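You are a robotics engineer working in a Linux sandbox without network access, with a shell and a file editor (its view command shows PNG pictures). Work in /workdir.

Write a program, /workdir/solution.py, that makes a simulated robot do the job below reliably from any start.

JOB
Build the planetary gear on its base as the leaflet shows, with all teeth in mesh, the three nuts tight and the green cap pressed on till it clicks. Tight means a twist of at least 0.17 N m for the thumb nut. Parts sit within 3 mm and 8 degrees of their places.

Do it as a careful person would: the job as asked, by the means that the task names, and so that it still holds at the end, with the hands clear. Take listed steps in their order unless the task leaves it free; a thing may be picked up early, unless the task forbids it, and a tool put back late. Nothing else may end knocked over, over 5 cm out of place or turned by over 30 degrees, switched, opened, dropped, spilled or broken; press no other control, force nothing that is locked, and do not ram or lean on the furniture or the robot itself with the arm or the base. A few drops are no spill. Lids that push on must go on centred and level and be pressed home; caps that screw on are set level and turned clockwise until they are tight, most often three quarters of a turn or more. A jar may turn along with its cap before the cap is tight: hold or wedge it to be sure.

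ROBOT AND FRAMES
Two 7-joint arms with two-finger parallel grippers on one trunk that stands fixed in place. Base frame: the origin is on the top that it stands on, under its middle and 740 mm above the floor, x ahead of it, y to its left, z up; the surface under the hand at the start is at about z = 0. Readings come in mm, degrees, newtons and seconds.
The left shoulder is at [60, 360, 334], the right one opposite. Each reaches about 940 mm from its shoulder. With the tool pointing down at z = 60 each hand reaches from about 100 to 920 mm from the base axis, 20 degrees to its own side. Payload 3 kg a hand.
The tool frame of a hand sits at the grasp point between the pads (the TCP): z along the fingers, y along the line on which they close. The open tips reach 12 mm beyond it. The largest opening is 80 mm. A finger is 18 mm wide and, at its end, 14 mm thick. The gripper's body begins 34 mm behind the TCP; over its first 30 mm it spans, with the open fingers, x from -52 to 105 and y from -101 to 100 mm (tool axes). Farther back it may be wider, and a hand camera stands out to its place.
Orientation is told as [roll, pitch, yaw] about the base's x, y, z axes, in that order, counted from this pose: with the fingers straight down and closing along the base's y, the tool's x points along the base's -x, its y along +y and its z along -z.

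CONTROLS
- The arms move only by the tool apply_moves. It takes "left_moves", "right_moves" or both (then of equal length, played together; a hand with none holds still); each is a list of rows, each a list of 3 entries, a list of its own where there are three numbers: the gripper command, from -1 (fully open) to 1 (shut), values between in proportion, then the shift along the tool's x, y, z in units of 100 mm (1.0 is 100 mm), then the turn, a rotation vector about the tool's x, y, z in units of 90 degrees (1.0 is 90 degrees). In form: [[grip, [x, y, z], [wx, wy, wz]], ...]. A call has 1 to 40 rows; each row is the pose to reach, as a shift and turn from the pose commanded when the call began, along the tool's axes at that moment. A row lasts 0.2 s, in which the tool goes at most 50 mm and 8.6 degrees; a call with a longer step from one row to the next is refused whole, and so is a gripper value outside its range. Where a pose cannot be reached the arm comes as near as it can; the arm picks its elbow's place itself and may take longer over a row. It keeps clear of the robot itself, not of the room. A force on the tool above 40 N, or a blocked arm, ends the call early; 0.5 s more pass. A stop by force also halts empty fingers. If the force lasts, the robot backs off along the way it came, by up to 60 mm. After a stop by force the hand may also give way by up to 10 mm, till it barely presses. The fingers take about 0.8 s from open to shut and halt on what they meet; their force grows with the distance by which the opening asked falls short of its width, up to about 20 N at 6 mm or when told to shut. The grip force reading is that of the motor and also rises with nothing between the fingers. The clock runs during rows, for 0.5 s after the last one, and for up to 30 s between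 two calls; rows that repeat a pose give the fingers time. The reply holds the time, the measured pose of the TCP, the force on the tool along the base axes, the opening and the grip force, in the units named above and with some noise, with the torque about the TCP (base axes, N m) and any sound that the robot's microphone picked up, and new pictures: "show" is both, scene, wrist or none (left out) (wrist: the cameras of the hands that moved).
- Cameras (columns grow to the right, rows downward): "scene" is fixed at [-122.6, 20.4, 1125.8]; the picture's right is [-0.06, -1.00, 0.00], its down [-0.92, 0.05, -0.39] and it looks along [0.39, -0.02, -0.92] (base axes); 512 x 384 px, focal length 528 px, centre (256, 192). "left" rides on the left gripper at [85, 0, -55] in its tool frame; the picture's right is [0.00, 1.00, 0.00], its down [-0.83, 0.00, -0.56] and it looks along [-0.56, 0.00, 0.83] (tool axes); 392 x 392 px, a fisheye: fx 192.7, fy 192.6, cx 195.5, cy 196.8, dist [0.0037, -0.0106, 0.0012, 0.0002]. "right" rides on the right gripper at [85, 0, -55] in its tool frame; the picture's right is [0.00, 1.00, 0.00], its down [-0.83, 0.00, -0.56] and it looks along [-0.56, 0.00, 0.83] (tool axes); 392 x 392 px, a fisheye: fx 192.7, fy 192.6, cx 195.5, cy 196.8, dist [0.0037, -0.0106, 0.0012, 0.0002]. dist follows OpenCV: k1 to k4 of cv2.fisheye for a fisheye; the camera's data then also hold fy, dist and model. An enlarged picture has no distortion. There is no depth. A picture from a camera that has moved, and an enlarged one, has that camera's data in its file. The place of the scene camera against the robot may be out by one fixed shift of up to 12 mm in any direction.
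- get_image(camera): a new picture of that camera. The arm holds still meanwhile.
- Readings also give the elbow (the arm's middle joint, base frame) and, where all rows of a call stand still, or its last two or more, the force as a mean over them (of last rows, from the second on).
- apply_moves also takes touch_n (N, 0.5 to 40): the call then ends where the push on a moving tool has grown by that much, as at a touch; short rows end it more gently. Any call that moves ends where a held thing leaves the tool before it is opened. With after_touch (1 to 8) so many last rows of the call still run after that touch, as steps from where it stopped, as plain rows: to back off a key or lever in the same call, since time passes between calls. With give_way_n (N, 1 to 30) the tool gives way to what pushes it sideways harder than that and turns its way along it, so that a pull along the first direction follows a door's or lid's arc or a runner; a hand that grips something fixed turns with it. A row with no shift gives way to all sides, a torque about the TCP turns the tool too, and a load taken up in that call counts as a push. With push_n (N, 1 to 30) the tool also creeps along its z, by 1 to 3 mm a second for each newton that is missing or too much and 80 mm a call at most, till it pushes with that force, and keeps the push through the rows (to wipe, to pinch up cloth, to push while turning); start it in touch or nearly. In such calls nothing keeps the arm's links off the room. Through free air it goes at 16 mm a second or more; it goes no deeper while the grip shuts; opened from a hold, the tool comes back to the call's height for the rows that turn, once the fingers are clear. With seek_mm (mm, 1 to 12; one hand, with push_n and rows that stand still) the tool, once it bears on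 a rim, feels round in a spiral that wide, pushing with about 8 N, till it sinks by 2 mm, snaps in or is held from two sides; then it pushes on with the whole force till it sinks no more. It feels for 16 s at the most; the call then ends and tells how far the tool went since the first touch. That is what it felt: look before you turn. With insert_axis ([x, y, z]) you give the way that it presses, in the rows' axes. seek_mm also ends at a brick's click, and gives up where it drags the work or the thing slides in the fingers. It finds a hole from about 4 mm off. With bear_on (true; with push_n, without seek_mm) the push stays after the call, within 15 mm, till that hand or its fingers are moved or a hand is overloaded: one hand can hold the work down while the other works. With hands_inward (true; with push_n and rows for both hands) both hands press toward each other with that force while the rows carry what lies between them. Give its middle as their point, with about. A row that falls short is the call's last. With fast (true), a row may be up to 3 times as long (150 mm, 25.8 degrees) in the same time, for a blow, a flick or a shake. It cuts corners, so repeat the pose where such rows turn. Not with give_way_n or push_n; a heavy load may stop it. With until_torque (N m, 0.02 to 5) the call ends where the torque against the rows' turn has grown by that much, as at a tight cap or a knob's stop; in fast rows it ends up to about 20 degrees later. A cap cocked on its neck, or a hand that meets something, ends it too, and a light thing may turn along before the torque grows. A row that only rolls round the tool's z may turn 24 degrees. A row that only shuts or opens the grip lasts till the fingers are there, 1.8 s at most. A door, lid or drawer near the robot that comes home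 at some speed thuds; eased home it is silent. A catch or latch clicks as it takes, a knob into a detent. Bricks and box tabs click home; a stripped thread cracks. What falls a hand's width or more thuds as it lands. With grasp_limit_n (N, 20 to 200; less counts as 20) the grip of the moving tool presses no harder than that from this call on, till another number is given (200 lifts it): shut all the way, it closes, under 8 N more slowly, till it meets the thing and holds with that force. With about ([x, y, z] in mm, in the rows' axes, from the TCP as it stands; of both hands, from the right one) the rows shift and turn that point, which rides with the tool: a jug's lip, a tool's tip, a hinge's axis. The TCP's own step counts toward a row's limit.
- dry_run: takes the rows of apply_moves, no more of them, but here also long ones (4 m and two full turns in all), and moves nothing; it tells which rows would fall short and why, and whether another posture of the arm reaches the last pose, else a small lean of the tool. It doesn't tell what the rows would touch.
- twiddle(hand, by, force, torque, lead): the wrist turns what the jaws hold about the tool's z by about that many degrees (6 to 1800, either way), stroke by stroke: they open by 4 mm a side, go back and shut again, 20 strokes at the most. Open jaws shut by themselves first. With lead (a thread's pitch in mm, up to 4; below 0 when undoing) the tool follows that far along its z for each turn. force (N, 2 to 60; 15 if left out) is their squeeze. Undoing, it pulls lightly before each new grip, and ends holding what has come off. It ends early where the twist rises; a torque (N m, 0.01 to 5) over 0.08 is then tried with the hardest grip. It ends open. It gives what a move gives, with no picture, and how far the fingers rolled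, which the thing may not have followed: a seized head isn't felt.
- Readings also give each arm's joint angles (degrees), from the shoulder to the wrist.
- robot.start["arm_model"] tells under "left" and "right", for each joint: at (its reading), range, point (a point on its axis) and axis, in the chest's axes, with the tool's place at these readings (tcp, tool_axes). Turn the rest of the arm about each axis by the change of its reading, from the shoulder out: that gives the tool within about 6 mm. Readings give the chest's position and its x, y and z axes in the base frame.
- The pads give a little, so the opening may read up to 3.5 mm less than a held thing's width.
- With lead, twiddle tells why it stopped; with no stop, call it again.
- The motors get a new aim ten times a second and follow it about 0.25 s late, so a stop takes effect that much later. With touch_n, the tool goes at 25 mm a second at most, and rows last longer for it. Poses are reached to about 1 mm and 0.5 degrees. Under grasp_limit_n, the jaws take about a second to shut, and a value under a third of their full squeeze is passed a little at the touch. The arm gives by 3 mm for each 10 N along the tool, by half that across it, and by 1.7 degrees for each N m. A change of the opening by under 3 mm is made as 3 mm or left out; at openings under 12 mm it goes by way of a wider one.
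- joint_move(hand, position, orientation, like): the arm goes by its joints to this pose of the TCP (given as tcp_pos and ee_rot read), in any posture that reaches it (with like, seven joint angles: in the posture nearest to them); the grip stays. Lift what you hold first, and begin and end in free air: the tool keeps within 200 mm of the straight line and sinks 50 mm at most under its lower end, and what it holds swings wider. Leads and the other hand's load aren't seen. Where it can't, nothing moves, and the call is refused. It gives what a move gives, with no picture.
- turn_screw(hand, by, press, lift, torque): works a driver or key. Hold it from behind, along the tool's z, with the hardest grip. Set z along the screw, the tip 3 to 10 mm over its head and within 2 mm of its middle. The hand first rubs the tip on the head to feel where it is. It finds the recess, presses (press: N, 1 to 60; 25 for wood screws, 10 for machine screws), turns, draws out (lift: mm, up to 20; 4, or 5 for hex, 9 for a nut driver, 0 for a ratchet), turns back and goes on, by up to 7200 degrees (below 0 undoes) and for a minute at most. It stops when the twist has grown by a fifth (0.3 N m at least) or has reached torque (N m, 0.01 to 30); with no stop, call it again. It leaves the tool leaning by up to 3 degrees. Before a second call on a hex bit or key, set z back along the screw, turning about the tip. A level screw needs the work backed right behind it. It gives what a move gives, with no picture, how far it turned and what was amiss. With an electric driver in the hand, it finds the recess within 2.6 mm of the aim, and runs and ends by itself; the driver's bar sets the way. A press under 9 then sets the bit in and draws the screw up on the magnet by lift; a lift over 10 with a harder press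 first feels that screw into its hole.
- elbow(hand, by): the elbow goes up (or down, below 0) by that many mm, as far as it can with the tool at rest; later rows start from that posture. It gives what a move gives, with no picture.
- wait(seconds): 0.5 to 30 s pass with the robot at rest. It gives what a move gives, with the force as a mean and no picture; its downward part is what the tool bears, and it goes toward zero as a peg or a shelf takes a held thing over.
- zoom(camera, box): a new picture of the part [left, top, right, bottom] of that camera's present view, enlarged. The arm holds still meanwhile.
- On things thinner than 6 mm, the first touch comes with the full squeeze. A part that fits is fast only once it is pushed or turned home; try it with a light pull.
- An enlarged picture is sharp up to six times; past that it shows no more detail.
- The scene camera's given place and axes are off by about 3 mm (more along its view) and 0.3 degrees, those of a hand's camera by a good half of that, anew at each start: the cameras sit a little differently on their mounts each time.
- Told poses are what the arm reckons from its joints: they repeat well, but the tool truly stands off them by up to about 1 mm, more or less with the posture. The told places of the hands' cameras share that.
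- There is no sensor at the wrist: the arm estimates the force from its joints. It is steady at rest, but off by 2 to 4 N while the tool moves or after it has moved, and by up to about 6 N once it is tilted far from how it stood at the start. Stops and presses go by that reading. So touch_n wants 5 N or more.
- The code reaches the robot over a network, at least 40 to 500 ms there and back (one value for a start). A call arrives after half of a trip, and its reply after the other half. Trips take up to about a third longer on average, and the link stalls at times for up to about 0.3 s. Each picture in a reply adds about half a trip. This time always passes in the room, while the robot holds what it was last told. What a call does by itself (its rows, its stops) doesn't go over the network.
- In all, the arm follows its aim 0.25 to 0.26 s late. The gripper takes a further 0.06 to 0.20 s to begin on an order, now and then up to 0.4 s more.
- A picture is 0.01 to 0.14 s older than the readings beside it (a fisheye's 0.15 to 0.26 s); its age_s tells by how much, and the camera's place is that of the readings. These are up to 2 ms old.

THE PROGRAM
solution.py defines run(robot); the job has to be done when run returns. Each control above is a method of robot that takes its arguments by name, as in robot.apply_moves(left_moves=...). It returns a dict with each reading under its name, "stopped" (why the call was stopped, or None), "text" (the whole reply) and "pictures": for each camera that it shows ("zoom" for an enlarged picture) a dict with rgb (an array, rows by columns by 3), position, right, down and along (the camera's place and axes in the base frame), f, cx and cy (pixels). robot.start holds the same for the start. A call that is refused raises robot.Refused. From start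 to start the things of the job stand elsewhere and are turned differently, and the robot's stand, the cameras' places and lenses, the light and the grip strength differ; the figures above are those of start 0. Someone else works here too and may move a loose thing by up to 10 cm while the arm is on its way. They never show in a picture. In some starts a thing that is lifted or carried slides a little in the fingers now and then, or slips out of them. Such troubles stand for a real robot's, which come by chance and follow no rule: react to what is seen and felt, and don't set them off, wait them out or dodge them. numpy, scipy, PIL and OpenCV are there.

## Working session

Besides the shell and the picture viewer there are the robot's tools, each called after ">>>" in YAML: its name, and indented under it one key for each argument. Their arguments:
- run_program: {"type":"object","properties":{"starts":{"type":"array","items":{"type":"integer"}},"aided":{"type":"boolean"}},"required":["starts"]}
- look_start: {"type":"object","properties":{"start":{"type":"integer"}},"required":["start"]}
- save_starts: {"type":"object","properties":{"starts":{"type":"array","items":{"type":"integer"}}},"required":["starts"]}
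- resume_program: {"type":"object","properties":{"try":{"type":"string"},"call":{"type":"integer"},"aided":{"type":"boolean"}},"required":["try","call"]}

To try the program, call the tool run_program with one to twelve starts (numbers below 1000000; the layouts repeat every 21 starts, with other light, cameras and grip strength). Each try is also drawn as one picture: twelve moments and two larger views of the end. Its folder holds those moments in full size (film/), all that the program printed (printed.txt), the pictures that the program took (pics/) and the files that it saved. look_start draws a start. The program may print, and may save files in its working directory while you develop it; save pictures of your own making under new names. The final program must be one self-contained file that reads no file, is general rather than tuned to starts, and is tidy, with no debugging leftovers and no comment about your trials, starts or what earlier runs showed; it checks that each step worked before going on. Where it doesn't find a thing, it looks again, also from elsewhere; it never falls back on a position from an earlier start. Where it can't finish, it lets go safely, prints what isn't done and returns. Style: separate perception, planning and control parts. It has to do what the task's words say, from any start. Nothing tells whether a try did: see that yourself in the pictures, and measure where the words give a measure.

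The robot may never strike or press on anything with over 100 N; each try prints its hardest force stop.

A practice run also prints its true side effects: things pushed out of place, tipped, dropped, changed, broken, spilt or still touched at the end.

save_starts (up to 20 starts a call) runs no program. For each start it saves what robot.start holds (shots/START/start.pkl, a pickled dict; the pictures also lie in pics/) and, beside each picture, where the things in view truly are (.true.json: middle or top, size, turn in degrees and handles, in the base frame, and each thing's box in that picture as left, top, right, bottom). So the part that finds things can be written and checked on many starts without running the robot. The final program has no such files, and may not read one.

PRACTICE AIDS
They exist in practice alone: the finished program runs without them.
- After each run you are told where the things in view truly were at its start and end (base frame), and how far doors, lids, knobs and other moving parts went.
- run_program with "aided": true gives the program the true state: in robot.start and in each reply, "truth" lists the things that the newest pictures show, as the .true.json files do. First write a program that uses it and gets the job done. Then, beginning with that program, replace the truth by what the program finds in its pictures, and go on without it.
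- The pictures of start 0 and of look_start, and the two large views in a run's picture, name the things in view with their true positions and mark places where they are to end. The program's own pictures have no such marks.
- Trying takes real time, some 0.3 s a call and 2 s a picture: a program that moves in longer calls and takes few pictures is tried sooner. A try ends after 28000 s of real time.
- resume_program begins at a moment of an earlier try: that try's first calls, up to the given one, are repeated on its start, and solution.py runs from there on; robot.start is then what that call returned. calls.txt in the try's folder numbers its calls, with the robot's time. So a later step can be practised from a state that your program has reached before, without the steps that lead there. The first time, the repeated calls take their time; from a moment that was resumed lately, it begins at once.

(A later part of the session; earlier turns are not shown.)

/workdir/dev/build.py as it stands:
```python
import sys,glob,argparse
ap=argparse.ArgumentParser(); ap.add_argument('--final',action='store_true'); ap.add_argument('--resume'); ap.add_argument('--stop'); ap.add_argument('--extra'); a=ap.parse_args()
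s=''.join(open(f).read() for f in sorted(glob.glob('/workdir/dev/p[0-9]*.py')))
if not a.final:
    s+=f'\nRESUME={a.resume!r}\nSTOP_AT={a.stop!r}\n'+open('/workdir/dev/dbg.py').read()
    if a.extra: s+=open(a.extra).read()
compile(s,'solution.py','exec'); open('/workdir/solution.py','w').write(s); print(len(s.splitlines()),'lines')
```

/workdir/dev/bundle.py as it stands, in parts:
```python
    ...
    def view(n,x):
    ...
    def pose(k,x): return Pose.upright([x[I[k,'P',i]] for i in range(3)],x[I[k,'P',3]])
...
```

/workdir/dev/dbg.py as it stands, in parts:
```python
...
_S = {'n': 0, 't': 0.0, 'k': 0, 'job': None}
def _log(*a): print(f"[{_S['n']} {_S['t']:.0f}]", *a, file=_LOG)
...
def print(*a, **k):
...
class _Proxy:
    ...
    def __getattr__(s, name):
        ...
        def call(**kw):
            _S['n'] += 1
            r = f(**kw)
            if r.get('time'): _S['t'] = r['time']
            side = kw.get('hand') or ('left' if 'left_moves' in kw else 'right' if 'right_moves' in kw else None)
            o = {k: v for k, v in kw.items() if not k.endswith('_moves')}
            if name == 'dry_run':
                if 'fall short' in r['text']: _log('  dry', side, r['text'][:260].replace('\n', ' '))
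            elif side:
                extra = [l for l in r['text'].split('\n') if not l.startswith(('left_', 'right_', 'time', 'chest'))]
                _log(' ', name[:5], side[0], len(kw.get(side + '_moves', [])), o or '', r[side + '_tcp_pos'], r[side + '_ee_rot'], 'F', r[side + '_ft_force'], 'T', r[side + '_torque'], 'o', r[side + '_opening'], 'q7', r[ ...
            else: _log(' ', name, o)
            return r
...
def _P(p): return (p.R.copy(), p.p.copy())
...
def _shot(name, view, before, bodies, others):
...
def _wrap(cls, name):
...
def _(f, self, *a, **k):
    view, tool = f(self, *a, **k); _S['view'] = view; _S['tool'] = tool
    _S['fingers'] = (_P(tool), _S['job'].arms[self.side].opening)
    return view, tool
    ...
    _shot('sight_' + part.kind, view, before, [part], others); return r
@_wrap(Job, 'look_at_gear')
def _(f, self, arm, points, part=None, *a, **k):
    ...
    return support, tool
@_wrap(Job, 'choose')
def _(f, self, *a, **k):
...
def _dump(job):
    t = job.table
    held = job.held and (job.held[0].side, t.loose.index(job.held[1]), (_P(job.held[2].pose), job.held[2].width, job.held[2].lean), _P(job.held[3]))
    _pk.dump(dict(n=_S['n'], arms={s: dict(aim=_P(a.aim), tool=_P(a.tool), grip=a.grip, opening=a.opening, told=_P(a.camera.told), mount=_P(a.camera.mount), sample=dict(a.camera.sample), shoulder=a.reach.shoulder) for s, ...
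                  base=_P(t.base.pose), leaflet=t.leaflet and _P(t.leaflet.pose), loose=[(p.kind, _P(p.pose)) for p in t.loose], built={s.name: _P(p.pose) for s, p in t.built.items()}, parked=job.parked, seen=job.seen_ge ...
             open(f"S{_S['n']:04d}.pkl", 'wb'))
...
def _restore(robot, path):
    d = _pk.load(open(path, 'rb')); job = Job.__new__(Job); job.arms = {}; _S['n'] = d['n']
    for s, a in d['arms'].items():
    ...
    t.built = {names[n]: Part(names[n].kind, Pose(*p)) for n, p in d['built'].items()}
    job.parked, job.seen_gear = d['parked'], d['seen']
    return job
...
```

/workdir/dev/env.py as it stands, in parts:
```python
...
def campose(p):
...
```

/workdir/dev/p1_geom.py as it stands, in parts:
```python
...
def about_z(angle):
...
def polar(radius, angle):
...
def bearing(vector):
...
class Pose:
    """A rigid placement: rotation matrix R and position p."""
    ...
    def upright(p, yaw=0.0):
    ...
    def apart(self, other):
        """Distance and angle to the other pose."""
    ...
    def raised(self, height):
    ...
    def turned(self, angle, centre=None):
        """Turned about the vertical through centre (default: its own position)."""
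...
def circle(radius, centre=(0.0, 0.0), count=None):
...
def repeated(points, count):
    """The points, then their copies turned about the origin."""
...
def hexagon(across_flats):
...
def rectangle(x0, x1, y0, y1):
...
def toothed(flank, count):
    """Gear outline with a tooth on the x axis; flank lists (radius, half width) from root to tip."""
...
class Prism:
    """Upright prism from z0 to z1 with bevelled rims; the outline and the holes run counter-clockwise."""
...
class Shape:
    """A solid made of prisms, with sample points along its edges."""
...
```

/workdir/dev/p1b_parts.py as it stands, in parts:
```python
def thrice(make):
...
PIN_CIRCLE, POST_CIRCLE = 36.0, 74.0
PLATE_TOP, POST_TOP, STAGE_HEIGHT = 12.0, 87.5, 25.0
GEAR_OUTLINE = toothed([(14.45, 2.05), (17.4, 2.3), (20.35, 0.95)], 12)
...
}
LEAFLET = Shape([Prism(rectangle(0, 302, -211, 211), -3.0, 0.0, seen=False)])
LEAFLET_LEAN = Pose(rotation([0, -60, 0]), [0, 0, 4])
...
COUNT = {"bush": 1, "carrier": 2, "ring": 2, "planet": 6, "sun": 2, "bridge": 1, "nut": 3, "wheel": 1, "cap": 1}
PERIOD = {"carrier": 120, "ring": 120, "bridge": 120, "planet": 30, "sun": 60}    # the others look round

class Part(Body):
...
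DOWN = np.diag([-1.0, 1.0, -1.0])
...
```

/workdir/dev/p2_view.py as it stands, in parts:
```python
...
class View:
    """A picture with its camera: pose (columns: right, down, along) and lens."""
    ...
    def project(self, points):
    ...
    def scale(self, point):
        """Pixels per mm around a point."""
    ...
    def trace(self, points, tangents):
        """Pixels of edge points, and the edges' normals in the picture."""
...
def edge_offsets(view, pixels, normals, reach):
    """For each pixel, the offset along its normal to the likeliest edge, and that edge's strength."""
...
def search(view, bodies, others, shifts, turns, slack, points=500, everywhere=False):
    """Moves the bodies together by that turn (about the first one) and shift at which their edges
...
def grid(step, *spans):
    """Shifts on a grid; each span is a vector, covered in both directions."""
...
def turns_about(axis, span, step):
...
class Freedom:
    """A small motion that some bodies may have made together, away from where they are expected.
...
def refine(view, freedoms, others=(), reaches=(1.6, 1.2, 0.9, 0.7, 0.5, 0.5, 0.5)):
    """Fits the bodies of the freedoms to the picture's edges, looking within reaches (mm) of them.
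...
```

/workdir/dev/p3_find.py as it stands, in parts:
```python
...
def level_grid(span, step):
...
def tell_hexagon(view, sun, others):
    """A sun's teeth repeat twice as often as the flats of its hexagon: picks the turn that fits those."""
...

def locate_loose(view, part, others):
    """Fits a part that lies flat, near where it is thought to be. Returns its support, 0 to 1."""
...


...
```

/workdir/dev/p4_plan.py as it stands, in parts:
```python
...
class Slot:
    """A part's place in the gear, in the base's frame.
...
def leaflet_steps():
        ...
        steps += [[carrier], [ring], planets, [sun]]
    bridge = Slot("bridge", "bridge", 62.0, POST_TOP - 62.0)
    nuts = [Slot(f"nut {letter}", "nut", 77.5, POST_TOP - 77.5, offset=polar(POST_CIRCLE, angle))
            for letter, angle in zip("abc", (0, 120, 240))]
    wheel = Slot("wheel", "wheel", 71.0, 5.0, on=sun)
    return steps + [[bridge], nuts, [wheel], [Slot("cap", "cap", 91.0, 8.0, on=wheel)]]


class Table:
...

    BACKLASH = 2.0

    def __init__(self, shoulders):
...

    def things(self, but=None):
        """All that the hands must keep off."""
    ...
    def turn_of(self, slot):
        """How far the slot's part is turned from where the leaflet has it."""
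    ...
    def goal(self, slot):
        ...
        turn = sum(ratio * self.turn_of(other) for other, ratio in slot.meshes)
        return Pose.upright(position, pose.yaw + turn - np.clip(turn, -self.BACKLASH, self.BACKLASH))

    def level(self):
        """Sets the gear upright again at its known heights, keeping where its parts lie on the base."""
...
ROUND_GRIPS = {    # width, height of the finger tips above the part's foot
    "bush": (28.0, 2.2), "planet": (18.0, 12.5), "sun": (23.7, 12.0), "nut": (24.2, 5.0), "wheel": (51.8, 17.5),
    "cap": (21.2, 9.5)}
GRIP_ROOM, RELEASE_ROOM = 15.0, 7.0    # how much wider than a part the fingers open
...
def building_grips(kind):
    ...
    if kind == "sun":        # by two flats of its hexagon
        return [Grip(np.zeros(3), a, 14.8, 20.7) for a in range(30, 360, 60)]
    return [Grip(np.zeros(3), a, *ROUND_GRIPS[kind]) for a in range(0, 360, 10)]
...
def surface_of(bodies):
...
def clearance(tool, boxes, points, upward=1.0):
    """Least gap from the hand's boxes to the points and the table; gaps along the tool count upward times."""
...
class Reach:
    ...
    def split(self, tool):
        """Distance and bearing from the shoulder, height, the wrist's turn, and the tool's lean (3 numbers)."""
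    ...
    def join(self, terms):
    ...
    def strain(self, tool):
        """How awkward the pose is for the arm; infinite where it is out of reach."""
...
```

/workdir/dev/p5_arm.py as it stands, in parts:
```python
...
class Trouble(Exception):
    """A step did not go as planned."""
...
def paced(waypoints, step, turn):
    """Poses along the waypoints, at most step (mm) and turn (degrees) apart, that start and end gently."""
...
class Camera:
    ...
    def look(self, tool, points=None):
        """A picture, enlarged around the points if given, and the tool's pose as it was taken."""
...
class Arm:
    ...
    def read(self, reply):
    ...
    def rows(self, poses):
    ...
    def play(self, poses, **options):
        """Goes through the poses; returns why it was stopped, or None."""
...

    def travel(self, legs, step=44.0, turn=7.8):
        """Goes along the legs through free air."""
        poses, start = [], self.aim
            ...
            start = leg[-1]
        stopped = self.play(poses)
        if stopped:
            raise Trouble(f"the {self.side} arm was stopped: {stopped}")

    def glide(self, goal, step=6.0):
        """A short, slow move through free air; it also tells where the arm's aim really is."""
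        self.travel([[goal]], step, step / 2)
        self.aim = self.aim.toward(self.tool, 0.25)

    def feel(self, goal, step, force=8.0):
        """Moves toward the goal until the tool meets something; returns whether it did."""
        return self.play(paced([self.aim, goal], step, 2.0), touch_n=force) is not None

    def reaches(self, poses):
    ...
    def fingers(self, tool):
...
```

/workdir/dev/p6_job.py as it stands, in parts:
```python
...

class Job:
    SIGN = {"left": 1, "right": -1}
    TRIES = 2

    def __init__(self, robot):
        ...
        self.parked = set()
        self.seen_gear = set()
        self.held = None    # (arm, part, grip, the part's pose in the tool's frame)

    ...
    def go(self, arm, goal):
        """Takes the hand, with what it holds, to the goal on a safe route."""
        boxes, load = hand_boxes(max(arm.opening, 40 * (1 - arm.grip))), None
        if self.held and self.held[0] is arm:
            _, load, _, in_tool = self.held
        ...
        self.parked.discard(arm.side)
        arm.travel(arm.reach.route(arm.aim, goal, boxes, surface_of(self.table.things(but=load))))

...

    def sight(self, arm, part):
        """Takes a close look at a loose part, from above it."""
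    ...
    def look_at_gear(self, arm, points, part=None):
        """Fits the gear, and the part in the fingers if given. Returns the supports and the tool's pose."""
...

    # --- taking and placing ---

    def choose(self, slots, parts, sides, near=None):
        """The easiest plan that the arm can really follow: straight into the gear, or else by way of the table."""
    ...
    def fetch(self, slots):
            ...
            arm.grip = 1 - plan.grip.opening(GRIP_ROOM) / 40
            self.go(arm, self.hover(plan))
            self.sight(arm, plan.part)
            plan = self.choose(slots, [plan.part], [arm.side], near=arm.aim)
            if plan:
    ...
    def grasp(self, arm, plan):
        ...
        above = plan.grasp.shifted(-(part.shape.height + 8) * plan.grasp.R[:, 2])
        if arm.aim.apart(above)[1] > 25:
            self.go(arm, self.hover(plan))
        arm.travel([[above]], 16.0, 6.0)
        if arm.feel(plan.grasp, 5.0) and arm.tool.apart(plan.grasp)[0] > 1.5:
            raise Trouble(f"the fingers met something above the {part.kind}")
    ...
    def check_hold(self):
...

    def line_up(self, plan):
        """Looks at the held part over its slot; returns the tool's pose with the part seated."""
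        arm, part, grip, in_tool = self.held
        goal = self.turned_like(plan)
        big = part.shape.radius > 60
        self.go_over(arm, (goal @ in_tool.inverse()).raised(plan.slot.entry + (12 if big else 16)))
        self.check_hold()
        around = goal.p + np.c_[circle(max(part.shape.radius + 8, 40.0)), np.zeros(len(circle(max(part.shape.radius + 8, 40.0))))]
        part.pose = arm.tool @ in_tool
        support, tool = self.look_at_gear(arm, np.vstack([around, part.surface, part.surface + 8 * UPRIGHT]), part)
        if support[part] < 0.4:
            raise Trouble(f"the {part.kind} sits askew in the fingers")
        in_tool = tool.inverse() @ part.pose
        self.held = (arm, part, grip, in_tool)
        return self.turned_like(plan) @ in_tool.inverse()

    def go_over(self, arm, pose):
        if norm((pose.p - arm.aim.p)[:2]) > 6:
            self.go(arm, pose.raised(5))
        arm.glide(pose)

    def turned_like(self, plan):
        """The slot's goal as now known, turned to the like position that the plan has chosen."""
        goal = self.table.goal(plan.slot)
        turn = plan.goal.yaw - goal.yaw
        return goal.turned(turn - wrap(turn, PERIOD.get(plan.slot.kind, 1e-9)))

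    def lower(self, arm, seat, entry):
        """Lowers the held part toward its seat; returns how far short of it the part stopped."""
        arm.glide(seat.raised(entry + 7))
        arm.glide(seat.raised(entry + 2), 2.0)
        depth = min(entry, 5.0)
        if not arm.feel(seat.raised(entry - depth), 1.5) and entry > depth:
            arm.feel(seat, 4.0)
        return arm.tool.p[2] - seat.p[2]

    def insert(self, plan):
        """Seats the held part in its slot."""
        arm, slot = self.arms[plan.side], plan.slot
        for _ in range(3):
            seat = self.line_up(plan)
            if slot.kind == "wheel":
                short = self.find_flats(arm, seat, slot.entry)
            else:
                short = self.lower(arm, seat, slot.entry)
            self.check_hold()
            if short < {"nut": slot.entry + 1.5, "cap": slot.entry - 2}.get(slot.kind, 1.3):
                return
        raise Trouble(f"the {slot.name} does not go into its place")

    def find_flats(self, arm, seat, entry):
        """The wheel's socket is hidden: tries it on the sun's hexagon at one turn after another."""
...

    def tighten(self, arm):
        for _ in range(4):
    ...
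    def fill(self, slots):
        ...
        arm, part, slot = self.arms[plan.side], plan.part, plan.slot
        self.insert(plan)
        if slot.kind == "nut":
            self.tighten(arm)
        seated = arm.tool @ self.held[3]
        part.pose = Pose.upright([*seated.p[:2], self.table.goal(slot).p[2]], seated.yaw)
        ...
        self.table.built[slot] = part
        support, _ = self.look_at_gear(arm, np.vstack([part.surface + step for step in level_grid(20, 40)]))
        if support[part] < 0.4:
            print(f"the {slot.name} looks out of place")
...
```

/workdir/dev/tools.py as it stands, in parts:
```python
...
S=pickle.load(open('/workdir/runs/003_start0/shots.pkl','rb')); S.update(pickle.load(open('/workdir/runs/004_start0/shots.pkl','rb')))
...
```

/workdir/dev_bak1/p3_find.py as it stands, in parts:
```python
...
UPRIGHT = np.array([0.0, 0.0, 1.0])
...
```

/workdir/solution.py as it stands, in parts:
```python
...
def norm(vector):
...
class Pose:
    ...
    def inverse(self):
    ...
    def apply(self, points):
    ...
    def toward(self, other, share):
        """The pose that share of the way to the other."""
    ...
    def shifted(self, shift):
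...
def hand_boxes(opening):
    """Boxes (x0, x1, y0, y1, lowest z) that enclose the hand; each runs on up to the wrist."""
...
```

View /workdir/pics/m1.png

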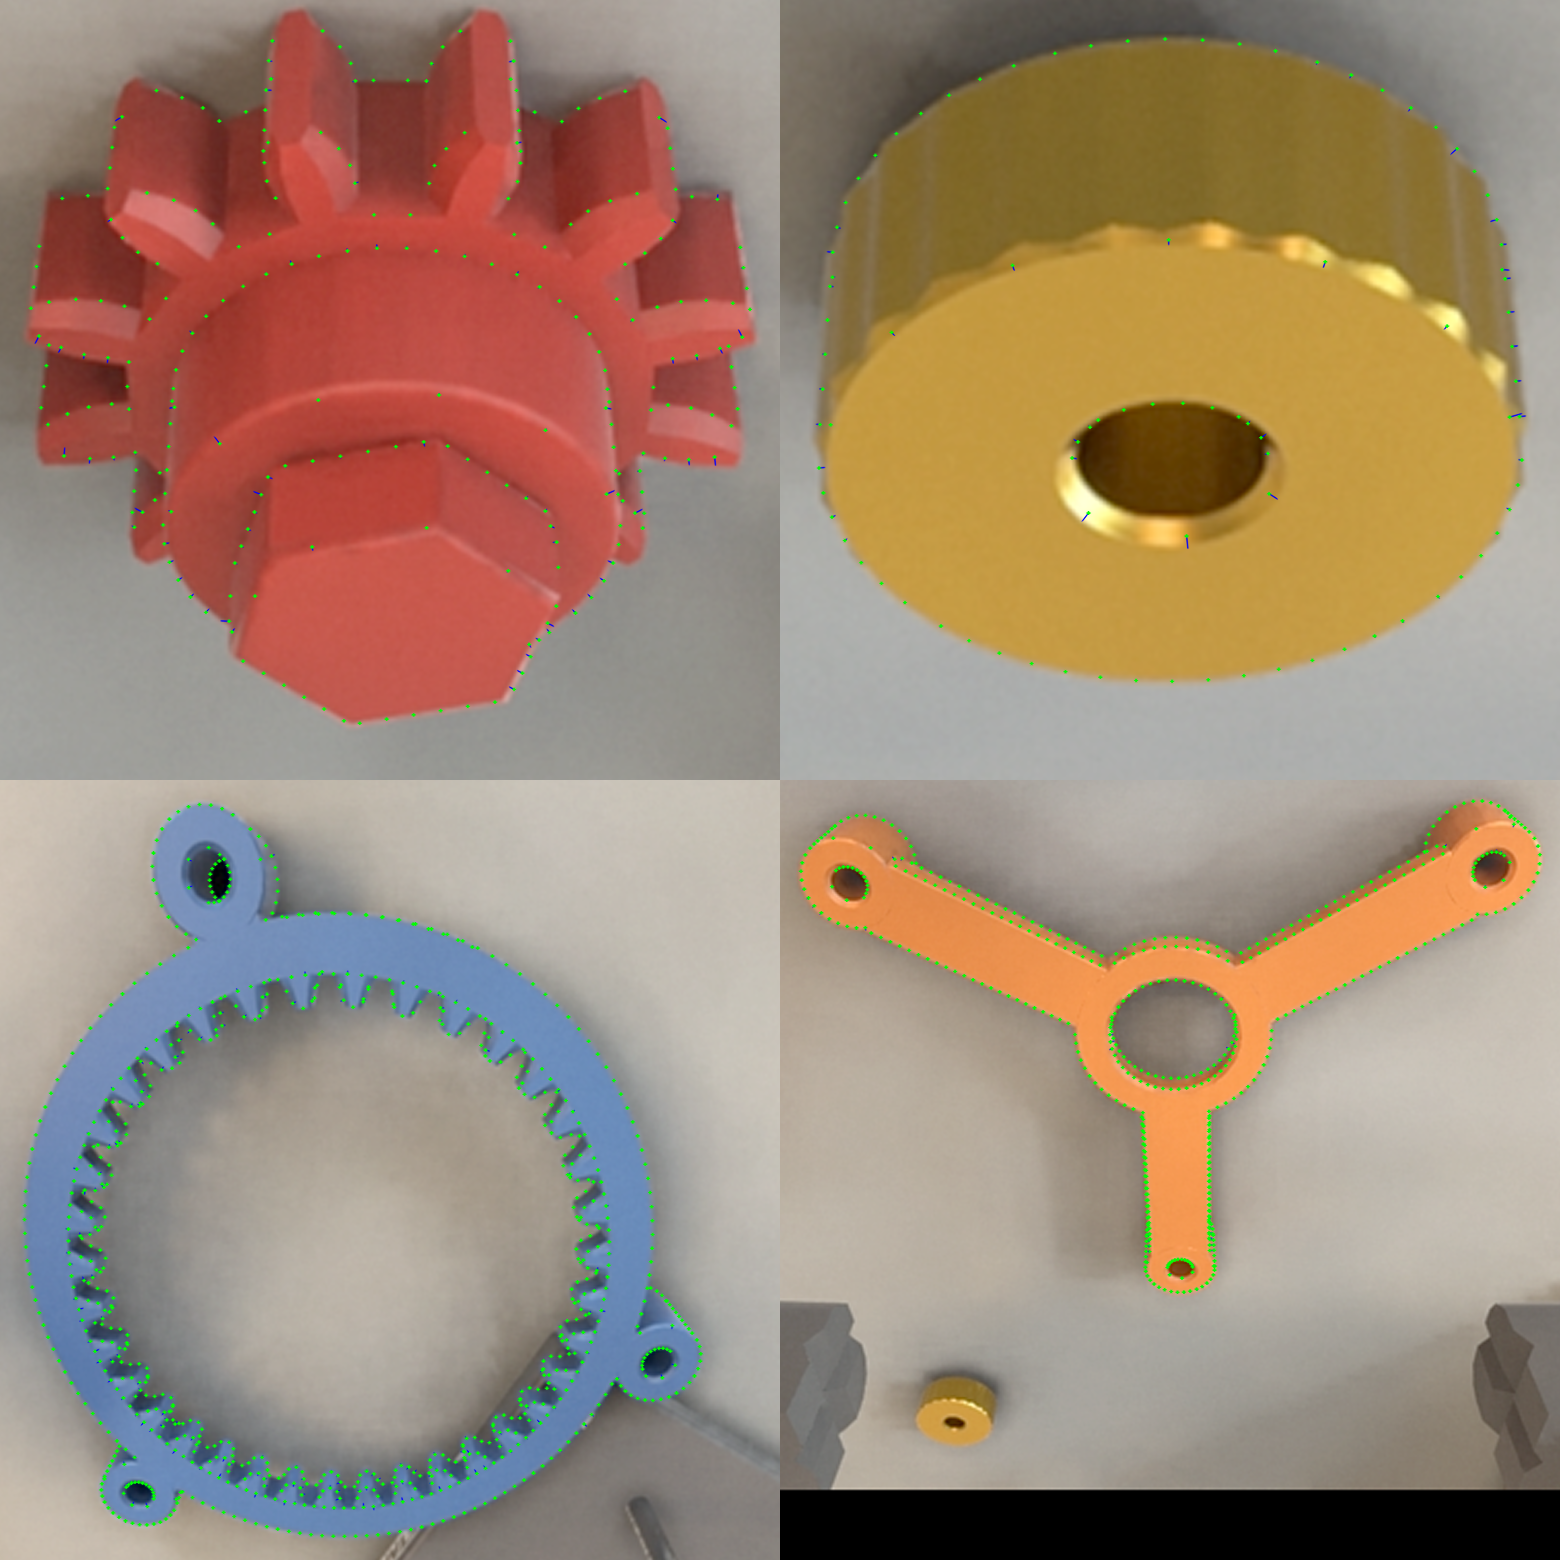

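```bash
cd /workdir/dev; python3 - <<'E'
s=open('p1b_parts.py').read()
a=s.index("PLATE_TOP, POST_TOP"); b=s.index("LEAFLET = ")
s=s[:a]+'''PLATE_TOP, POST_TOP, STAGE_HEIGHT = 12.0, 88.0, 25.0
GEAR = [Prism(circle(14.5, count=48), 0.0, 10.0),
        Prism(toothed([(13.5, 2.0), (17.5, 2.3), (20.35, 1.03)], 12), 1.2, 8.8),
        Prism(toothed([(13.5, 1.2), (19.9, 0.3)], 12), 0.2, 9.8, seen=False)]


def carrier_outline():
    corner = [(39 + 6 * math.sin(a), -2 - 6 * math.cos(a)) for a in np.linspace(0, np.pi / 2, 5)]
    hub = [polar(14.1, angle)[:2] for angle in np.linspace(34.6, 85.4, 6)]
    return repeated(corner + [(x, -y) for x, y in corner[::-1]] + hub, 3)


def lug(angle, height):
    centre = polar(POST_CIRCLE, angle)
    return Prism(circle(9.5, centre), 0.0, height, [circle(3.55, centre)], 0.5)


def post(angle):
    return Prism(circle(2.9, polar(POST_CIRCLE, angle)), PLATE_TOP, POST_TOP, bevel=0.9)


SHAPES = {
    "base": Shape([Prism(rectangle(-80.1, 98.0, -90.0, 90.0), 0.0, PLATE_TOP, bevel=0.5),
                   Prism(circle(7.4), PLATE_TOP, 26.0, bevel=1.0)] + thrice(post)
                  + [Prism(circle(5.1, (x, y), 16), PLATE_TOP, 14.7) for x in (-68, 86) for y in (-78, 78)], 2.5),
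    "bush": Shape([Prism(circle(14.0), 0.0, 9.0, [circle(7.8)], 0.6)]),
    "carrier": Shape([Prism(carrier_outline(), 0.0, 5.0, [hexagon(15.5)])]
                     + thrice(lambda a: Prism(circle(4.0, polar(PIN_CIRCLE, a)), 5.0, 22.0, bevel=2.0))),
    "ring": Shape([Prism(circle(66.05, count=144), 15.0, 25.0, [circle(57.2, count=144)]),
                   Prism(circle(60.0), 16.0, 23.8, [toothed([(52.0, 3.15), (58.0, 1.3)], 36) @ about_z(5)[:2, :2].T])]
                  + thrice(lambda a: lug(a, 25.0)), 2.5),
    "planet": Shape(GEAR + [Prism(circle(9.0), 10.0, 18.0, [circle(4.3)], 0.6)]),
    "sun": Shape(GEAR + [Prism(circle(12.0), 10.0, 19.8, bevel=0.6), Prism(hexagon(15.0), 19.8, 24.9, bevel=0.4)]),
    "bridge": Shape([Prism(circle(22.0), 10.2, 15.0, [circle(14.2)])]
                    + thrice(lambda a: Prism(rectangle(17, 68, -8.05, 8.05) @ about_z(a)[:2, :2].T, 10.2, 15.0))
                    + thrice(lambda a: lug(a, 15.0)), 2.0),
    "nut": Shape([Prism(circle(12.25), 4.0, 13.2, [circle(3.45)], 0.5), Prism(circle(7.5), 0.0, 4.0, [circle(3.45)])]),
    "wheel": Shape([Prism(circle(25.85), 16.0, 28.0, [circle(7.65)], 0.5), Prism(circle(13.8), 0.0, 16.0)]),
    "cap": Shape([Prism(circle(10.8), 8.0, 16.0, bevel=0.8), Prism(circle(7.1), 0.0, 8.0)]),
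}
'''+s[b:]
open('p1b_parts.py','w').write(s)

s=open('p3_find.py').read()
a=s.index("def locate_loose")
s=s[:a]+'''def tell_facets(view, wheel):
    """Turns the wheel's model so that one of the 18 faint ridges on its rim lies on its x axis."""
    angles = np.radians(np.arange(0, 360, 2.0))
    outward = np.c_[np.cos(angles), np.sin(angles), 0 * angles] @ wheel.pose.R.T
    rim = wheel.pose.raised(wheel.shape.height - 0.5).p + wheel.shape.radius * outward
    pixels, normals = view.trace(rim, np.cross(UPRIGHT, outward))
    gain = ((view.project(rim + outward) - pixels) * normals).sum(1)
    offsets, strength = edge_offsets(view, pixels, normals, 0.6 * view.scale(wheel.pose.p))
    usable = (((view.pose.p - rim) * outward).sum(1) < 0) & (strength > view.faint)
    wave = (np.clip(offsets / gain, -0.4, 0.4) * np.exp(18j * angles))[usable].sum()
    wheel.pose = wheel.pose.turned(np.angle(wave, deg=True) / 18)


def locate_loose(view, part, others):
    """Fits a part that lies flat, near where it is thought to be. Returns its support, 0 to 1."""
    turns = {"planet": (15, 3), "sun": (15, 3), "carrier": (15, 3), "ring": (8, 1), "bridge": (8, 1)}
    search(view, [part], others, level_grid(12.0, 1.0), turns_about(UPRIGHT, *turns.get(part.kind, (0, 1))), 0.6)
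    turn = 3.0 if part.kind in turns else 0.0
    height = part.pose.p[2]
    support = refine(view, [Freedom([part], [2, 2, 0.5, 0.1, 0.1, turn], part.pose)], others)[part]
    part.pose = Pose.upright([*part.pose.p[:2], height], part.pose.yaw)
    if part.kind == "sun":
        tell_hexagon(view, part, others)
    if part.kind == "wheel":
        tell_facets(view, part)
    return support


def locate_gear(view, base, built, others, doubt, height_doubt):
    """Fits the base with what is built on it; the doubts (mm) tell how far off it may be. Returns the supports."""
    bodies = [base] + list(built)
    search(view, bodies, others, level_grid(doubt, 0.7), turns_about(UPRIGHT, 2.0 * (doubt > 4), 1.0), 0.4)
    whole = Freedom(bodies, [1.5, 1.5, height_doubt, 0.1, 0.1, 0.6], base.pose.raised(40))
    each = [Freedom([part], play_of(part.kind), part.pose) for part in built]
    return refine(view, [whole] + each, others)


def play_of(kind):
    """How far a part in the gear may have shifted and turned since it was last seen."""
    turn = {"ring": 0.2, "bridge": 0.2, "carrier": 1.0, "planet": 2.0, "sun": 2.0}.get(kind, 0.0)
    return [0.3, 0.3, 0.1, 0.1, 0.1, turn]


def locate_held(view, part, tool, others):
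    """Fits the part in the fingers. Returns its support, and whether it has slid or swung in them."""
    expected = part.pose
    twist = {"planet": 9, "sun": 3, "carrier": 4, "ring": 3, "bridge": 2}.get(part.kind, 0)
    twists = turns_about(UPRIGHT, twist, max(twist / 3, 0.1))
    sag = 1.0 if part.shape.radius > 40 else 0.15
    along, across, down = tool.R.T

    search(view, [part], others, grid(0.5, 1.5 * down, 0.5 * across), twists, 0.3)
    firm = refine(view, [Freedom([part], [0.4, 0.3, 0.7, sag, sag, twist], tool)], others)[part]
    still, part.pose = part.pose, expected
    swings = [swing @ turn for swing in turns_about(across, 18, 3) for turn in twists[::3]]
    search(view, [part], others, grid(1.0, 10 * along, 8 * down, 1.0 * across), swings, 0.6)
    free = refine(view, [Freedom([part], [3.0, 0.5, 3.0, 1.5, 3.0, twist], tool)], others)[part]

    far = part.pose.apart(expected)[0] > 3.0 or part.pose.tilt - still.tilt > 2.5
    if free > firm + (0.0 if far else 0.12):
        return free, True
    part.pose = still
    return firm, False
'''
open('p3_find.py','w').write(s)

s=open('p1b_parts.py').read()
s=s.replace('''"planet": 30, "sun": 60}    # the others look round''','''"planet": 30, "sun": 60, "wheel": 20}    # others are round''')
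open('p1b_parts.py','w').write(s)
E
grep -n "PERIOD" p*.py; cat e3.py
```

```text
p1b_parts.py:53:PERIOD = {"carrier": 120, "ring": 120, "bridge": 120, "planet": 30, "sun": 60, "wheel": 20}    # others are round
p3_find.py:114:        turns = turns_about(UPRIGHT, PERIOD.get(kind, 0) / 2, 5)
p4_plan.py:56:        return wrap(self.built[slot].pose.yaw - self.base.pose.yaw - slot.pose.yaw, PERIOD.get(slot.kind, 1e-9))
p4_plan.py:223:            for turn, grip in itertools.product(range(0, 360, PERIOD.get(slot.kind, 10)), grips):
p6_job.py:214:        return goal.turned(turn - wrap(turn, PERIOD.get(plan.slot.kind, 1e-9)))
import time
def run(robot):
    L,R=Arm(robot,'left'),Arm(robot,'right')
    shots={}
    t0=time.time()
    Rr=Rot.from_euler('x',56,degrees=True).as_matrix()@down(90)
    R.goto([380,-200,260],down(60))
    r=R.goto([380,-110,290],Rr); print(r['text'])
    show=np.array([380,30,250.]); Rs=down(0,0,-90)
    def snap(name,rad,P=None):
        shots[name]=R.zoomat(L.mp if P is None else P,rad); shots[name]['tcp']=(L.mp,L.mR); print(name,time.time()-t0,L.mp,L.r['left_ee_rot'],L.r['left_opening'])
    L.goto([380,150,280])
    L.goto([380,150,250],down(0)); snap('hand_y',130,np.array([360,150,290.]))
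    L.goto([380,110,250],Rs); snap('hand_z',120)
    for name,P,yaw in (('wheel',[466,369,28],0),('sun',[439,293,24],0),('cap',[541,455,17],0),('nut',[426,85,14],0)):
        L.goto([380,150,250],down(0))
        P=np.array(P,float)
        L.goto(P+[0,0,60],down(yaw)); L.goto(P,step=20)
        r=L.goto(P,grip=1.); print(r['text'])
        L.goto(P+[0,0,60]); shots[name+'_held']=L.zoomat(L.mp-[0,0,8],35); shots[name+'_held']['tcp']=(L.mp,L.mR)
        L.goto([380,150,250]); L.goto(show,Rs); snap(name+'_under',35)
        L.goto([380,150,250],down(0)); L.goto(P+[0,0,60],down(yaw)); L.goto(P+[0,0,.5],step=20); r=L.goto(P+[0,0,.5],grip=-1.); L.goto(P+[0,0,80])
    pickle.dump(shots,open('shots.pkl','wb'))
    print(time.time()-t0)
```

```bash
cd /workdir/dev; cat > v8.py <<'E'
exec(open('env.py').read())
from tools import S
p=S['wheel_under']; mp,mR=p['tcp']; print(mp,mR)
c=np.array([(453,143),(635,363),(530,628),(245,668),(68,443),(175,185)])/6.; c-=c.mean(0)
d=c[:,:1]*p['right']+c[:,1:]*p['down']; t=d@mR@DOWN.T
print([round(bearing(x)%60,1) for x in t])
for n,c in (('wheel_top',(465.8,371.8,0)),('wheel_obl',(465.8,371.4,0)),('wheel_held',(465.8,371.4,60))):
    v=View(S[n],campose(S[n])); w=Part('wheel',Pose.upright(c)); print(locate_loose(v,w,[]),w.pose.p,w.pose.yaw)
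E
python3 v8.py
```

```text
[379.4  29.6 249.4] [[-1.  0.  0.]
 [-0. -0. -1.]
 [ 0. -1.  0.]]
[51.1, 51.5, 51.1, 51.8, 52.2, 51.2]
0.8421052631578947 [465.8  371.85   0.  ] -7.509663311703836
0.9111111111111111 [465.46 371.13   0.  ] -8.851620077989736
0.88 [467.21 370.25  60.  ] -2.4805083511532118
```

```bash
cd /workdir/dev; python3 - <<'E'
s=open('p4_plan.py').read()
s=s.replace('''    bridge = Slot("bridge", "bridge", 62.0, POST_TOP - 62.0)
    nuts = [Slot(f"nut {letter}", "nut", 77.5, POST_TOP - 77.5, offset''','''    bridge = Slot("bridge", "bridge", 62.0, POST_TOP - 62.0)
    nuts = [Slot(f"nut {letter}", "nut", 77.0, POST_TOP - 77.0, offset''')
s=s.replace('''Slot("wheel", "wheel", 71.0, 5.0, on=sun)''','''Slot("wheel", "wheel", 71.0, 6.0, 30, on=sun, meshes=[(sun, 1)])''')
s=s.replace("    BACKLASH = 2.0\n",'''    BACKLASH = {"planet": 2.0, "sun": 2.0}\n''')
s=s.replace("        return Pose.upright(position, pose.yaw + turn - np.clip(turn, -self.BACKLASH, self.BACKLASH))",
"""        backlash = self.BACKLASH.get(slot.kind, 0.0)
        return Pose.upright(position, pose.yaw + turn - np.clip(turn, -backlash, backlash))""")
a=s.index("    def level(self)"); b=s.index("# ====",a)
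s=s[:a]+'''    def level(self, stand=None):
        """Sets the gear upright, at stand if given, with its parts at their known heights."""
        fitted = self.base.pose
        self.base.pose = stand or Pose.upright([*fitted.apply([0, 0, 40])[:2], fitted.p[2]], fitted.yaw)
        for slot, part in self.built.items():
            local = fitted.inverse() @ part.pose
            part.pose = self.base.pose @ Pose.upright([*local.p[:2], slot.pose.p[2]], local.yaw)


'''+s[b:]
s=s.replace('''"planet": (18.0, 12.5), "sun": (23.7, 12.0), "nut": (24.2, 5.0)''','''"planet": (18.0, 12.0), "sun": (24.0, 12.0), "nut": (24.5, 5.0)''').replace('"cap": (21.2, 9.5)','"cap": (21.6, 9.5)').replace("14.8, 20.7","15.0, 20.8")
open('p4_plan.py','w').write(s)

s=open('p5_arm.py').read()
s=s.replace('''        return self.play(paced([self.aim, goal], step, 2.0), touch_n=force) is not None
''','''        start, way = self.aim, goal.p - self.aim.p
        if not self.play(paced([start, goal], step, 2.0), touch_n=force):
            return False
        self.aim = start.toward(goal, (self.tool.p - start.p) @ way / (way @ way))
        return True
''')
s=s.replace('''    def travel(self, legs, step=44.0, turn=7.8):
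        """Goes along the legs through free air."""''','''    def travel(self, legs, step=44.0, turn=7.8, rest=0):
        """Goes along the legs through free air, and then rests for that many rows."""''')
s=s.replace("        stopped = self.play(poses)\n","        stopped = self.play(poses + [start] * rest)\n")
s=s.replace('''    def glide(self, goal, step=6.0):
        """A short, slow move through free air; it also tells where the arm's aim really is."""
        self.travel([[goal]], step, step / 2)
        self.aim = self.aim.toward(self.tool, 0.25)
''','''    def glide(self, goal, step=6.0):
        """A short, slow move through free air; the next move makes up for a part of its error."""
        self.travel([[goal]], step, step / 2)
        self.aim = self.aim.toward(self.tool, 0.4)
''')
open('p5_arm.py','w').write(s)

s=open('p6_job.py').read()
s=s.replace("        self.seen_gear = set()\n","        self.stands = {}    # where each arm's camera sees the base\n")
s=s.replace("surface_of(self.table.things(but=load))))","surface_of(self.table.things(but=load))), rest=1)")
s=s.replace('''        boxes, load = hand_boxes(max(arm.opening, 40 * (1 - arm.grip))), None
''','''        boxes, load = hand_boxes(max(arm.opening, 40 * (1 - arm.grip))), None
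''')
a=s.index("    def sight(self"); b=s.index("    # --- taking and placing")
s=s[:a]+'''    def sight(self, arm, plan):
        """Takes a close look at a loose part, from as nearly straight above it as there is room for."""
        part, points = plan.part, surface_of(self.table.things() + self.table.columns)
        hover = self.hover(plan)
        for shift in (85, 65, 45, 25) if plan.grip.lean == 0 else ():
            pose = hover.shifted(-shift * hover.R[:, 0]).raised(15)
            if arm.reach.strain(pose) < 8 and clearance(pose, hand_boxes(80), points) > 18:
                hover = pose
                break
        self.go(arm, hover)
        view, tool = arm.camera.look(arm.tool, spread(part.surface, 14))
        others = [arm.fingers(tool), self.table.base] + [p for p in self.table.loose if p is not part]
        if locate_loose(view, part, others) < 0.5:
            raise Trouble(f"the {part.kind} is not where it was")

    def inspect(self, arm):
        """Looks at the whole gear from above; returns the supports of its parts."""
        table = self.table
        outward = bearing(table.base.pose.p - arm.reach.shoulder)
        yaw = outward + np.clip(arm.reach.split(arm.aim)[3], -70, 100)
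        self.go(arm, Pose(about_z(yaw) @ DOWN, table.base.pose.p + polar(45, yaw) + 150 * UPRIGHT))
        known = self.stands.get(arm.side)
        table.level(known)
        view, tool = arm.camera.look(arm.tool, table.base.pose.apply(np.c_[circle(85.0), np.full(len(circle(85.0)), 30)]))
        blockers = [arm.fingers(tool)] + ([self.carried(tool)] if self.held else [])
        support = locate_gear(view, table.base, table.built.values(), blockers, *((2.5, 0.3) if known else (7.0, 1.5)))
        table.level()
        self.stands[arm.side] = table.base.pose
        return support

    def carried(self, tool):
        _, part, _, in_tool = self.held
        part.pose = tool @ in_tool
        return part

'''+s[b:]
s=s.replace('''            self.go(arm, self.hover(plan))
            self.sight(arm, plan.part)
            plan = self.choose(slots, [plan.part], [arm.side], near=arm.aim)''','''            self.sight(arm, plan)
            plan = self.choose(slots, [plan.part], [arm.side], near=arm.aim)''')
s=s.replace('''        if arm.aim.apart(above)[1] > 25:
            self.go(arm, self.hover(plan))
        arm.travel([[above]], 16.0, 6.0)
''','''        self.go(arm, above.shifted(-10 * above.R[:, 2]))
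        arm.glide(above)
''')
a=s.index("    def line_up(self"); b=s.index("    def turned_like")
s=s[:a]+'''    def line_up(self, plan):
        """Looks at the held part over its slot; returns the tool's pose with the part seated."""
        arm, part, grip, in_tool = self.held
        table = self.table
        if arm.side not in self.stands:
            self.inspect(arm)
        table.level(self.stands[arm.side])
        goal = self.turned_like(plan)
        over = (goal @ in_tool.inverse()).raised(plan.slot.entry + (12 if part.shape.radius > 60 else 16))
        if norm((over.p - arm.aim.p)[:2]) > 6:
            self.go(arm, over.raised(5))
        arm.glide(over)
        self.check_hold()
        wanted = np.vstack([spread(self.carried(arm.tool).surface, 7), spread(goal.p, 32)])
        view, tool = arm.camera.look(arm.tool, wanted)
        fingers = arm.fingers(tool)
        support, slid = locate_held(view, self.carried(tool), tool, [fingers])
        if support < 0.4:
            raise Trouble(f"the {part.kind} sits askew in the fingers")
        locate_gear(view, table.base, table.built.values(), [fingers, part], 2.5, 0.2)
        table.level()
        seen = tool.inverse() @ part.pose
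        if slid:
            self.held = (arm, part, grip, seen)
        return self.turned_like(plan) @ seen.inverse(), seen

'''+s[b:]
a=s.index("    def lower(self"); b=s.index("    def tighten")
s=s[:a]+'''    def lower(self, arm, seat, entry):
        """Lowers the held part toward its seat; returns how far short of it the part stopped."""
        arm.glide(seat.raised(entry + 6))
        arm.glide(seat.raised(entry + 2), 2.0)
        depth = min(entry, 5.0)
        if not arm.feel(seat.raised(entry - depth), 1.2, 5.0) and entry > depth:
            arm.feel(seat.raised(0.5), 4.0)
        return arm.tool.p[2] - seat.p[2]

    def insert(self, plan):
        """Seats the held part in its slot."""
        arm, slot = self.arms[plan.side], plan.slot
        for nudge in (0.0, 0.0, 1.0, -1.0):
            seat, seen = self.line_up(plan)
            seat = seat.shifted(nudge * seat.R[:, 0])
            for turn in (0, 20, -20) if slot.kind == "wheel" else (0,):
                short = self.lower(arm, seat.turned(turn), slot.entry)
                self.check_hold()
                if short < {"nut": slot.entry + 1.5, "cap": slot.entry - 2}.get(slot.kind, 2.6):
                    return seen
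                arm.glide(arm.aim.raised(6))
        raise Trouble(f"the {slot.name} does not go into its place")

'''+s[b:]
s=s.replace("        self.insert(plan)\n","        seen = self.insert(plan)\n").replace("seated = arm.tool @ self.held[3]","seated = arm.tool @ seen")
s=s.replace('''        support, _ = self.look_at_gear(arm, np.vstack([part.surface + step for step in level_grid(20, 40)]))
        if support[part] < 0.4:''','''        if self.inspect(arm)[part] < 0.4:''')
s=s.replace('''class Job:''','''def spread(points, margin):
    """The points, shifted by margin to each side."""
    return np.vstack([points + polar(margin, angle) for angle in range(0, 360, 45)])


class Job:''')
s=s.replace("TRIES = 2","TRIES = 1")
open('p6_job.py','w').write(s)

s=open('dbg.py').read()
a=s.index("@_wrap(Job, 'look_at_gear')"); b=s.index("@_wrap(Job, 'choose')")
s=s[:a]+'''_lh = locate_held
def locate_held(view, part, tool, others):
    old = tool.inverse() @ part.pose; _S['heldbefore'] = (part.kind, _P(part.pose))
    r = _lh(view, part, tool, others); d = tool.inverse() @ part.pose
    _log('   HELD', part.kind, f'{r[0]:.2f}', 'SLID' if r[1] else '', 'shift', d.p - old.p, 'turn', Rotation.from_matrix(d.R @ old.R.T).as_rotvec(degrees=True))
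    _S['heldpart'] = part
    return r
_lg = locate_gear
def locate_gear(view, base, built, others, *a, **k):
    t = _S['job'].table; bodies = [base] + list(built); old = {b: b.pose for b in bodies}; t0 = _time.process_time()
    support = _lg(view, base, built, others, *a, **k); part = _S.pop('heldpart', None)
    _log('GEAR', f'cpu {_time.process_time() - t0:.1f} base {support[base]:.2f}', base.pose.p, f'yaw {base.pose.yaw:.2f} tilt {base.pose.tilt:.2f}', 'moved', base.pose.p - old[base].p)
    text = []
    for slot, p in t.built.items():
        if support[p] > 0:
            loc = (base.pose.inverse() @ p.pose).p - slot.pose.p
            text.append(f"{slot.name.replace('planet ', 'p')} {support[p]:.2f} ({loc[0]:.1f},{loc[1]:.1f}) {t.turn_of(slot):.1f}")
    if text: _log('      ', ' | '.join(text))
    before = [(b.kind, _P(old[b])) for b in bodies] + ([_S['heldbefore']] if part else [])
    _shot(('held_' + part.kind) if part else 'check', view, before, bodies + ([part] if part else []), others)
    return support
'''+s[b:]
s=s.replace("seen=job.seen_gear","stands={k: _P(v) for k, v in job.stands.items()}").replace("job.parked, job.seen_gear = d['parked'], d['seen']","job.parked, job.stands = d['parked'], {k: Pose(*v) for k, v in d['stands'].items()}")
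s=s.replace('''if not l.startswith(('left_', 'right_', 'time', 'chest'))]''','''if not l.startswith(('left_', 'right_', 'time', 'chest', 'left joints', 'right joints', 'stopped'))]''')
s=s.replace("r['stopped'] or '',","(r['stopped'] or '')[:170 if name != 'apply_moves' or 'push_n' in kw else 70],")
s=s.replace('''    _S['fingers'] = (_P(tool)''','''    drift = tool.p - _S['job'].arms[self.side].tool.p
    if norm(drift) > 0.3: _log('   drift', drift)
    _S['fingers'] = (_P(tool)''')
open('dbg.py','w').write(s)
E
python3 build.py --stop "nut"; cd ..; python3 -m pyflakes solution.py 2>&1 | head; python3 dev/t_plan.py 1 | head -40
```

```text
1678 lines
python3.13: No module named pyflakes
1 [296.    -8.02   0.  ] [('ring', [248.0, -191.0]), ('ring', [201.0, 132.0]), ('bridge', [499.0, -335.0]), ('wheel', [548.0, 286.0]), ('planet', [169.0, 307.0]), ('planet', [293.0, -442.0]), ('planet', [206.0, -376.0]), ('planet', [317.0, 331.0]), ('planet', [340.0, -343.0]), ('planet', [340.0, 452.0]), ('sun', [386.0, -430.0]), ('sun', [379.0, 289.0]), ('cap', [435.0, 485.0]), ('nut', [378.0, 104.0]), ('nut', [488.0, 414.0]), ('nut', [494.0, -464.0]), ('bush', [460.0, 325.0]), ('carrier', [418.0, -186.0]), ('carrier', [390.0, 206.0])]
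bush left 84 5.8 lean 0.0 [402.  -5.  14.   5.] [437. -57.  26.  57.] z [34, 34, 56, 56, 72, 97, 65] 0.3
carrier 1 right 16 3.7 lean 0.0 [380.  26.  23.   4.] [406.  56.  44.   4.] z [59, 60, 132, 133] 0.1
ring 1 right 22 8.5 lean 0.0 [453.  75.  27. -95.] [373.  52.  39. -57.] z [135, 134, 133, 132] 0.3
planet 1a left 255 10.0 lean 0.0 [295.  18.  24. -23.] [422. -53.  50.  48.] z [45, 45, 67, 70, 70, 70, 80, 87] 0.4
planet 1b right 171 10.9 lean 0.0 [281.   4.  24.  41.] [405.  60.  50. -15.] z [44, 44, 68, 71, 88, 88] 0.3
planet 1c right 19 12.8 lean 0.0 [737.  70.  24.  55.] [409.  52.  50. 103.] z [69, 69, 69, 71, 86, 88, 88] 0.2
sun 1 right 42 3.8 lean 0.0 [334. -12.  33.  12.] [424.  56.  59. -26.] z [53, 66, 66, 66, 66, 72, 97, 97] 0.1
carrier 2 left 23 2.7 lean 0.0 [348. -24.  23. -28.] [419. -57.  69.  -3.] z [60, 62, 91, 135, 133] 0.1
ring 2 left 19 8.7 lean 0.0 [529. -74.  27. 119.] [449. -50.  64. -15.] z [131, 133, 134, 135, 133] 0.3
  relay right 119 6.8 lean 28 [245. -20.  27.   5.] [330. -15.  27.   5.] z [63, 63] 2.5
planet 2a right 87 7.7 lean 0.0 [332. -15.  24.  34.] [460.  56.  75. -11.] z [44, 60, 60, 60, 67, 76, 89, 132, 117] 0.3
  relay right 72 12.8 lean 51 [150.  -7.  27.  -3.] [331. -12.  27.  -4.] z [63, 63, 63, 63] 2.0
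planet 2b right 84 7.9 lean 0.0 [327. -12.  24.  36.] [405.  60.  75. -15.] z [44, 58, 58, 60, 70, 80, 111, 113] 0.2
  relay left 23 15.5 lean 57 [126. -26.  26.   1.] [325.   2.  26.   1.] z [58, 78, 98, 86] 1.1
planet 2c left 10 10.9 lean 0.0 [320.   2.  24.  31.] [473. -58.  75. 183.] z [63, 70, 70, 70, 72, 107, 133, 113] 0.2
sun 2 left 30 3.8 lean 0.0 [327. -13.  33. -17.] [437. -57.  84.  27.] z [54, 57, 71, 85, 123, 121] 0.1
bridge right 12 4.5 lean 0.0 [417.  -0.  21.  50.] [390.  56.  83.   4.] z [49, 87, 127, 124, 124, 124, 124] 0.1
nut a left 192 3.3 lean 0.0 [432.   7.  17. -17.] [481. -50.  94.  40.] z [42, 43, 68, 68, 79, 92, 106, 131] 0.5
nut c right 105 3.4 lean 0.0 [447. -13.  17.  43.] [350.  55.  94. -15.] z [42, 42, 51, 64, 76, 89, 102, 131] 0.4
nut b left 18 4.4 lean 0.0 [409. -39.  17. -51.] [363. -57.  94. -13.] z [72, 103, 128] 0.3
wheel left 45 2.9 lean 0.0 [494.  -9.  30. -31.] [437. -57. 100.  27.] z [111, 141, 141, 141, 141, 147, 148] 0.2
cap left 87 5.6 lean 0.0 [395.  18.  22. -18.] [437. -57. 112.  47.] z [42, 43, 56, 69, 82, 95, 107, 120, 141] 0.2
```

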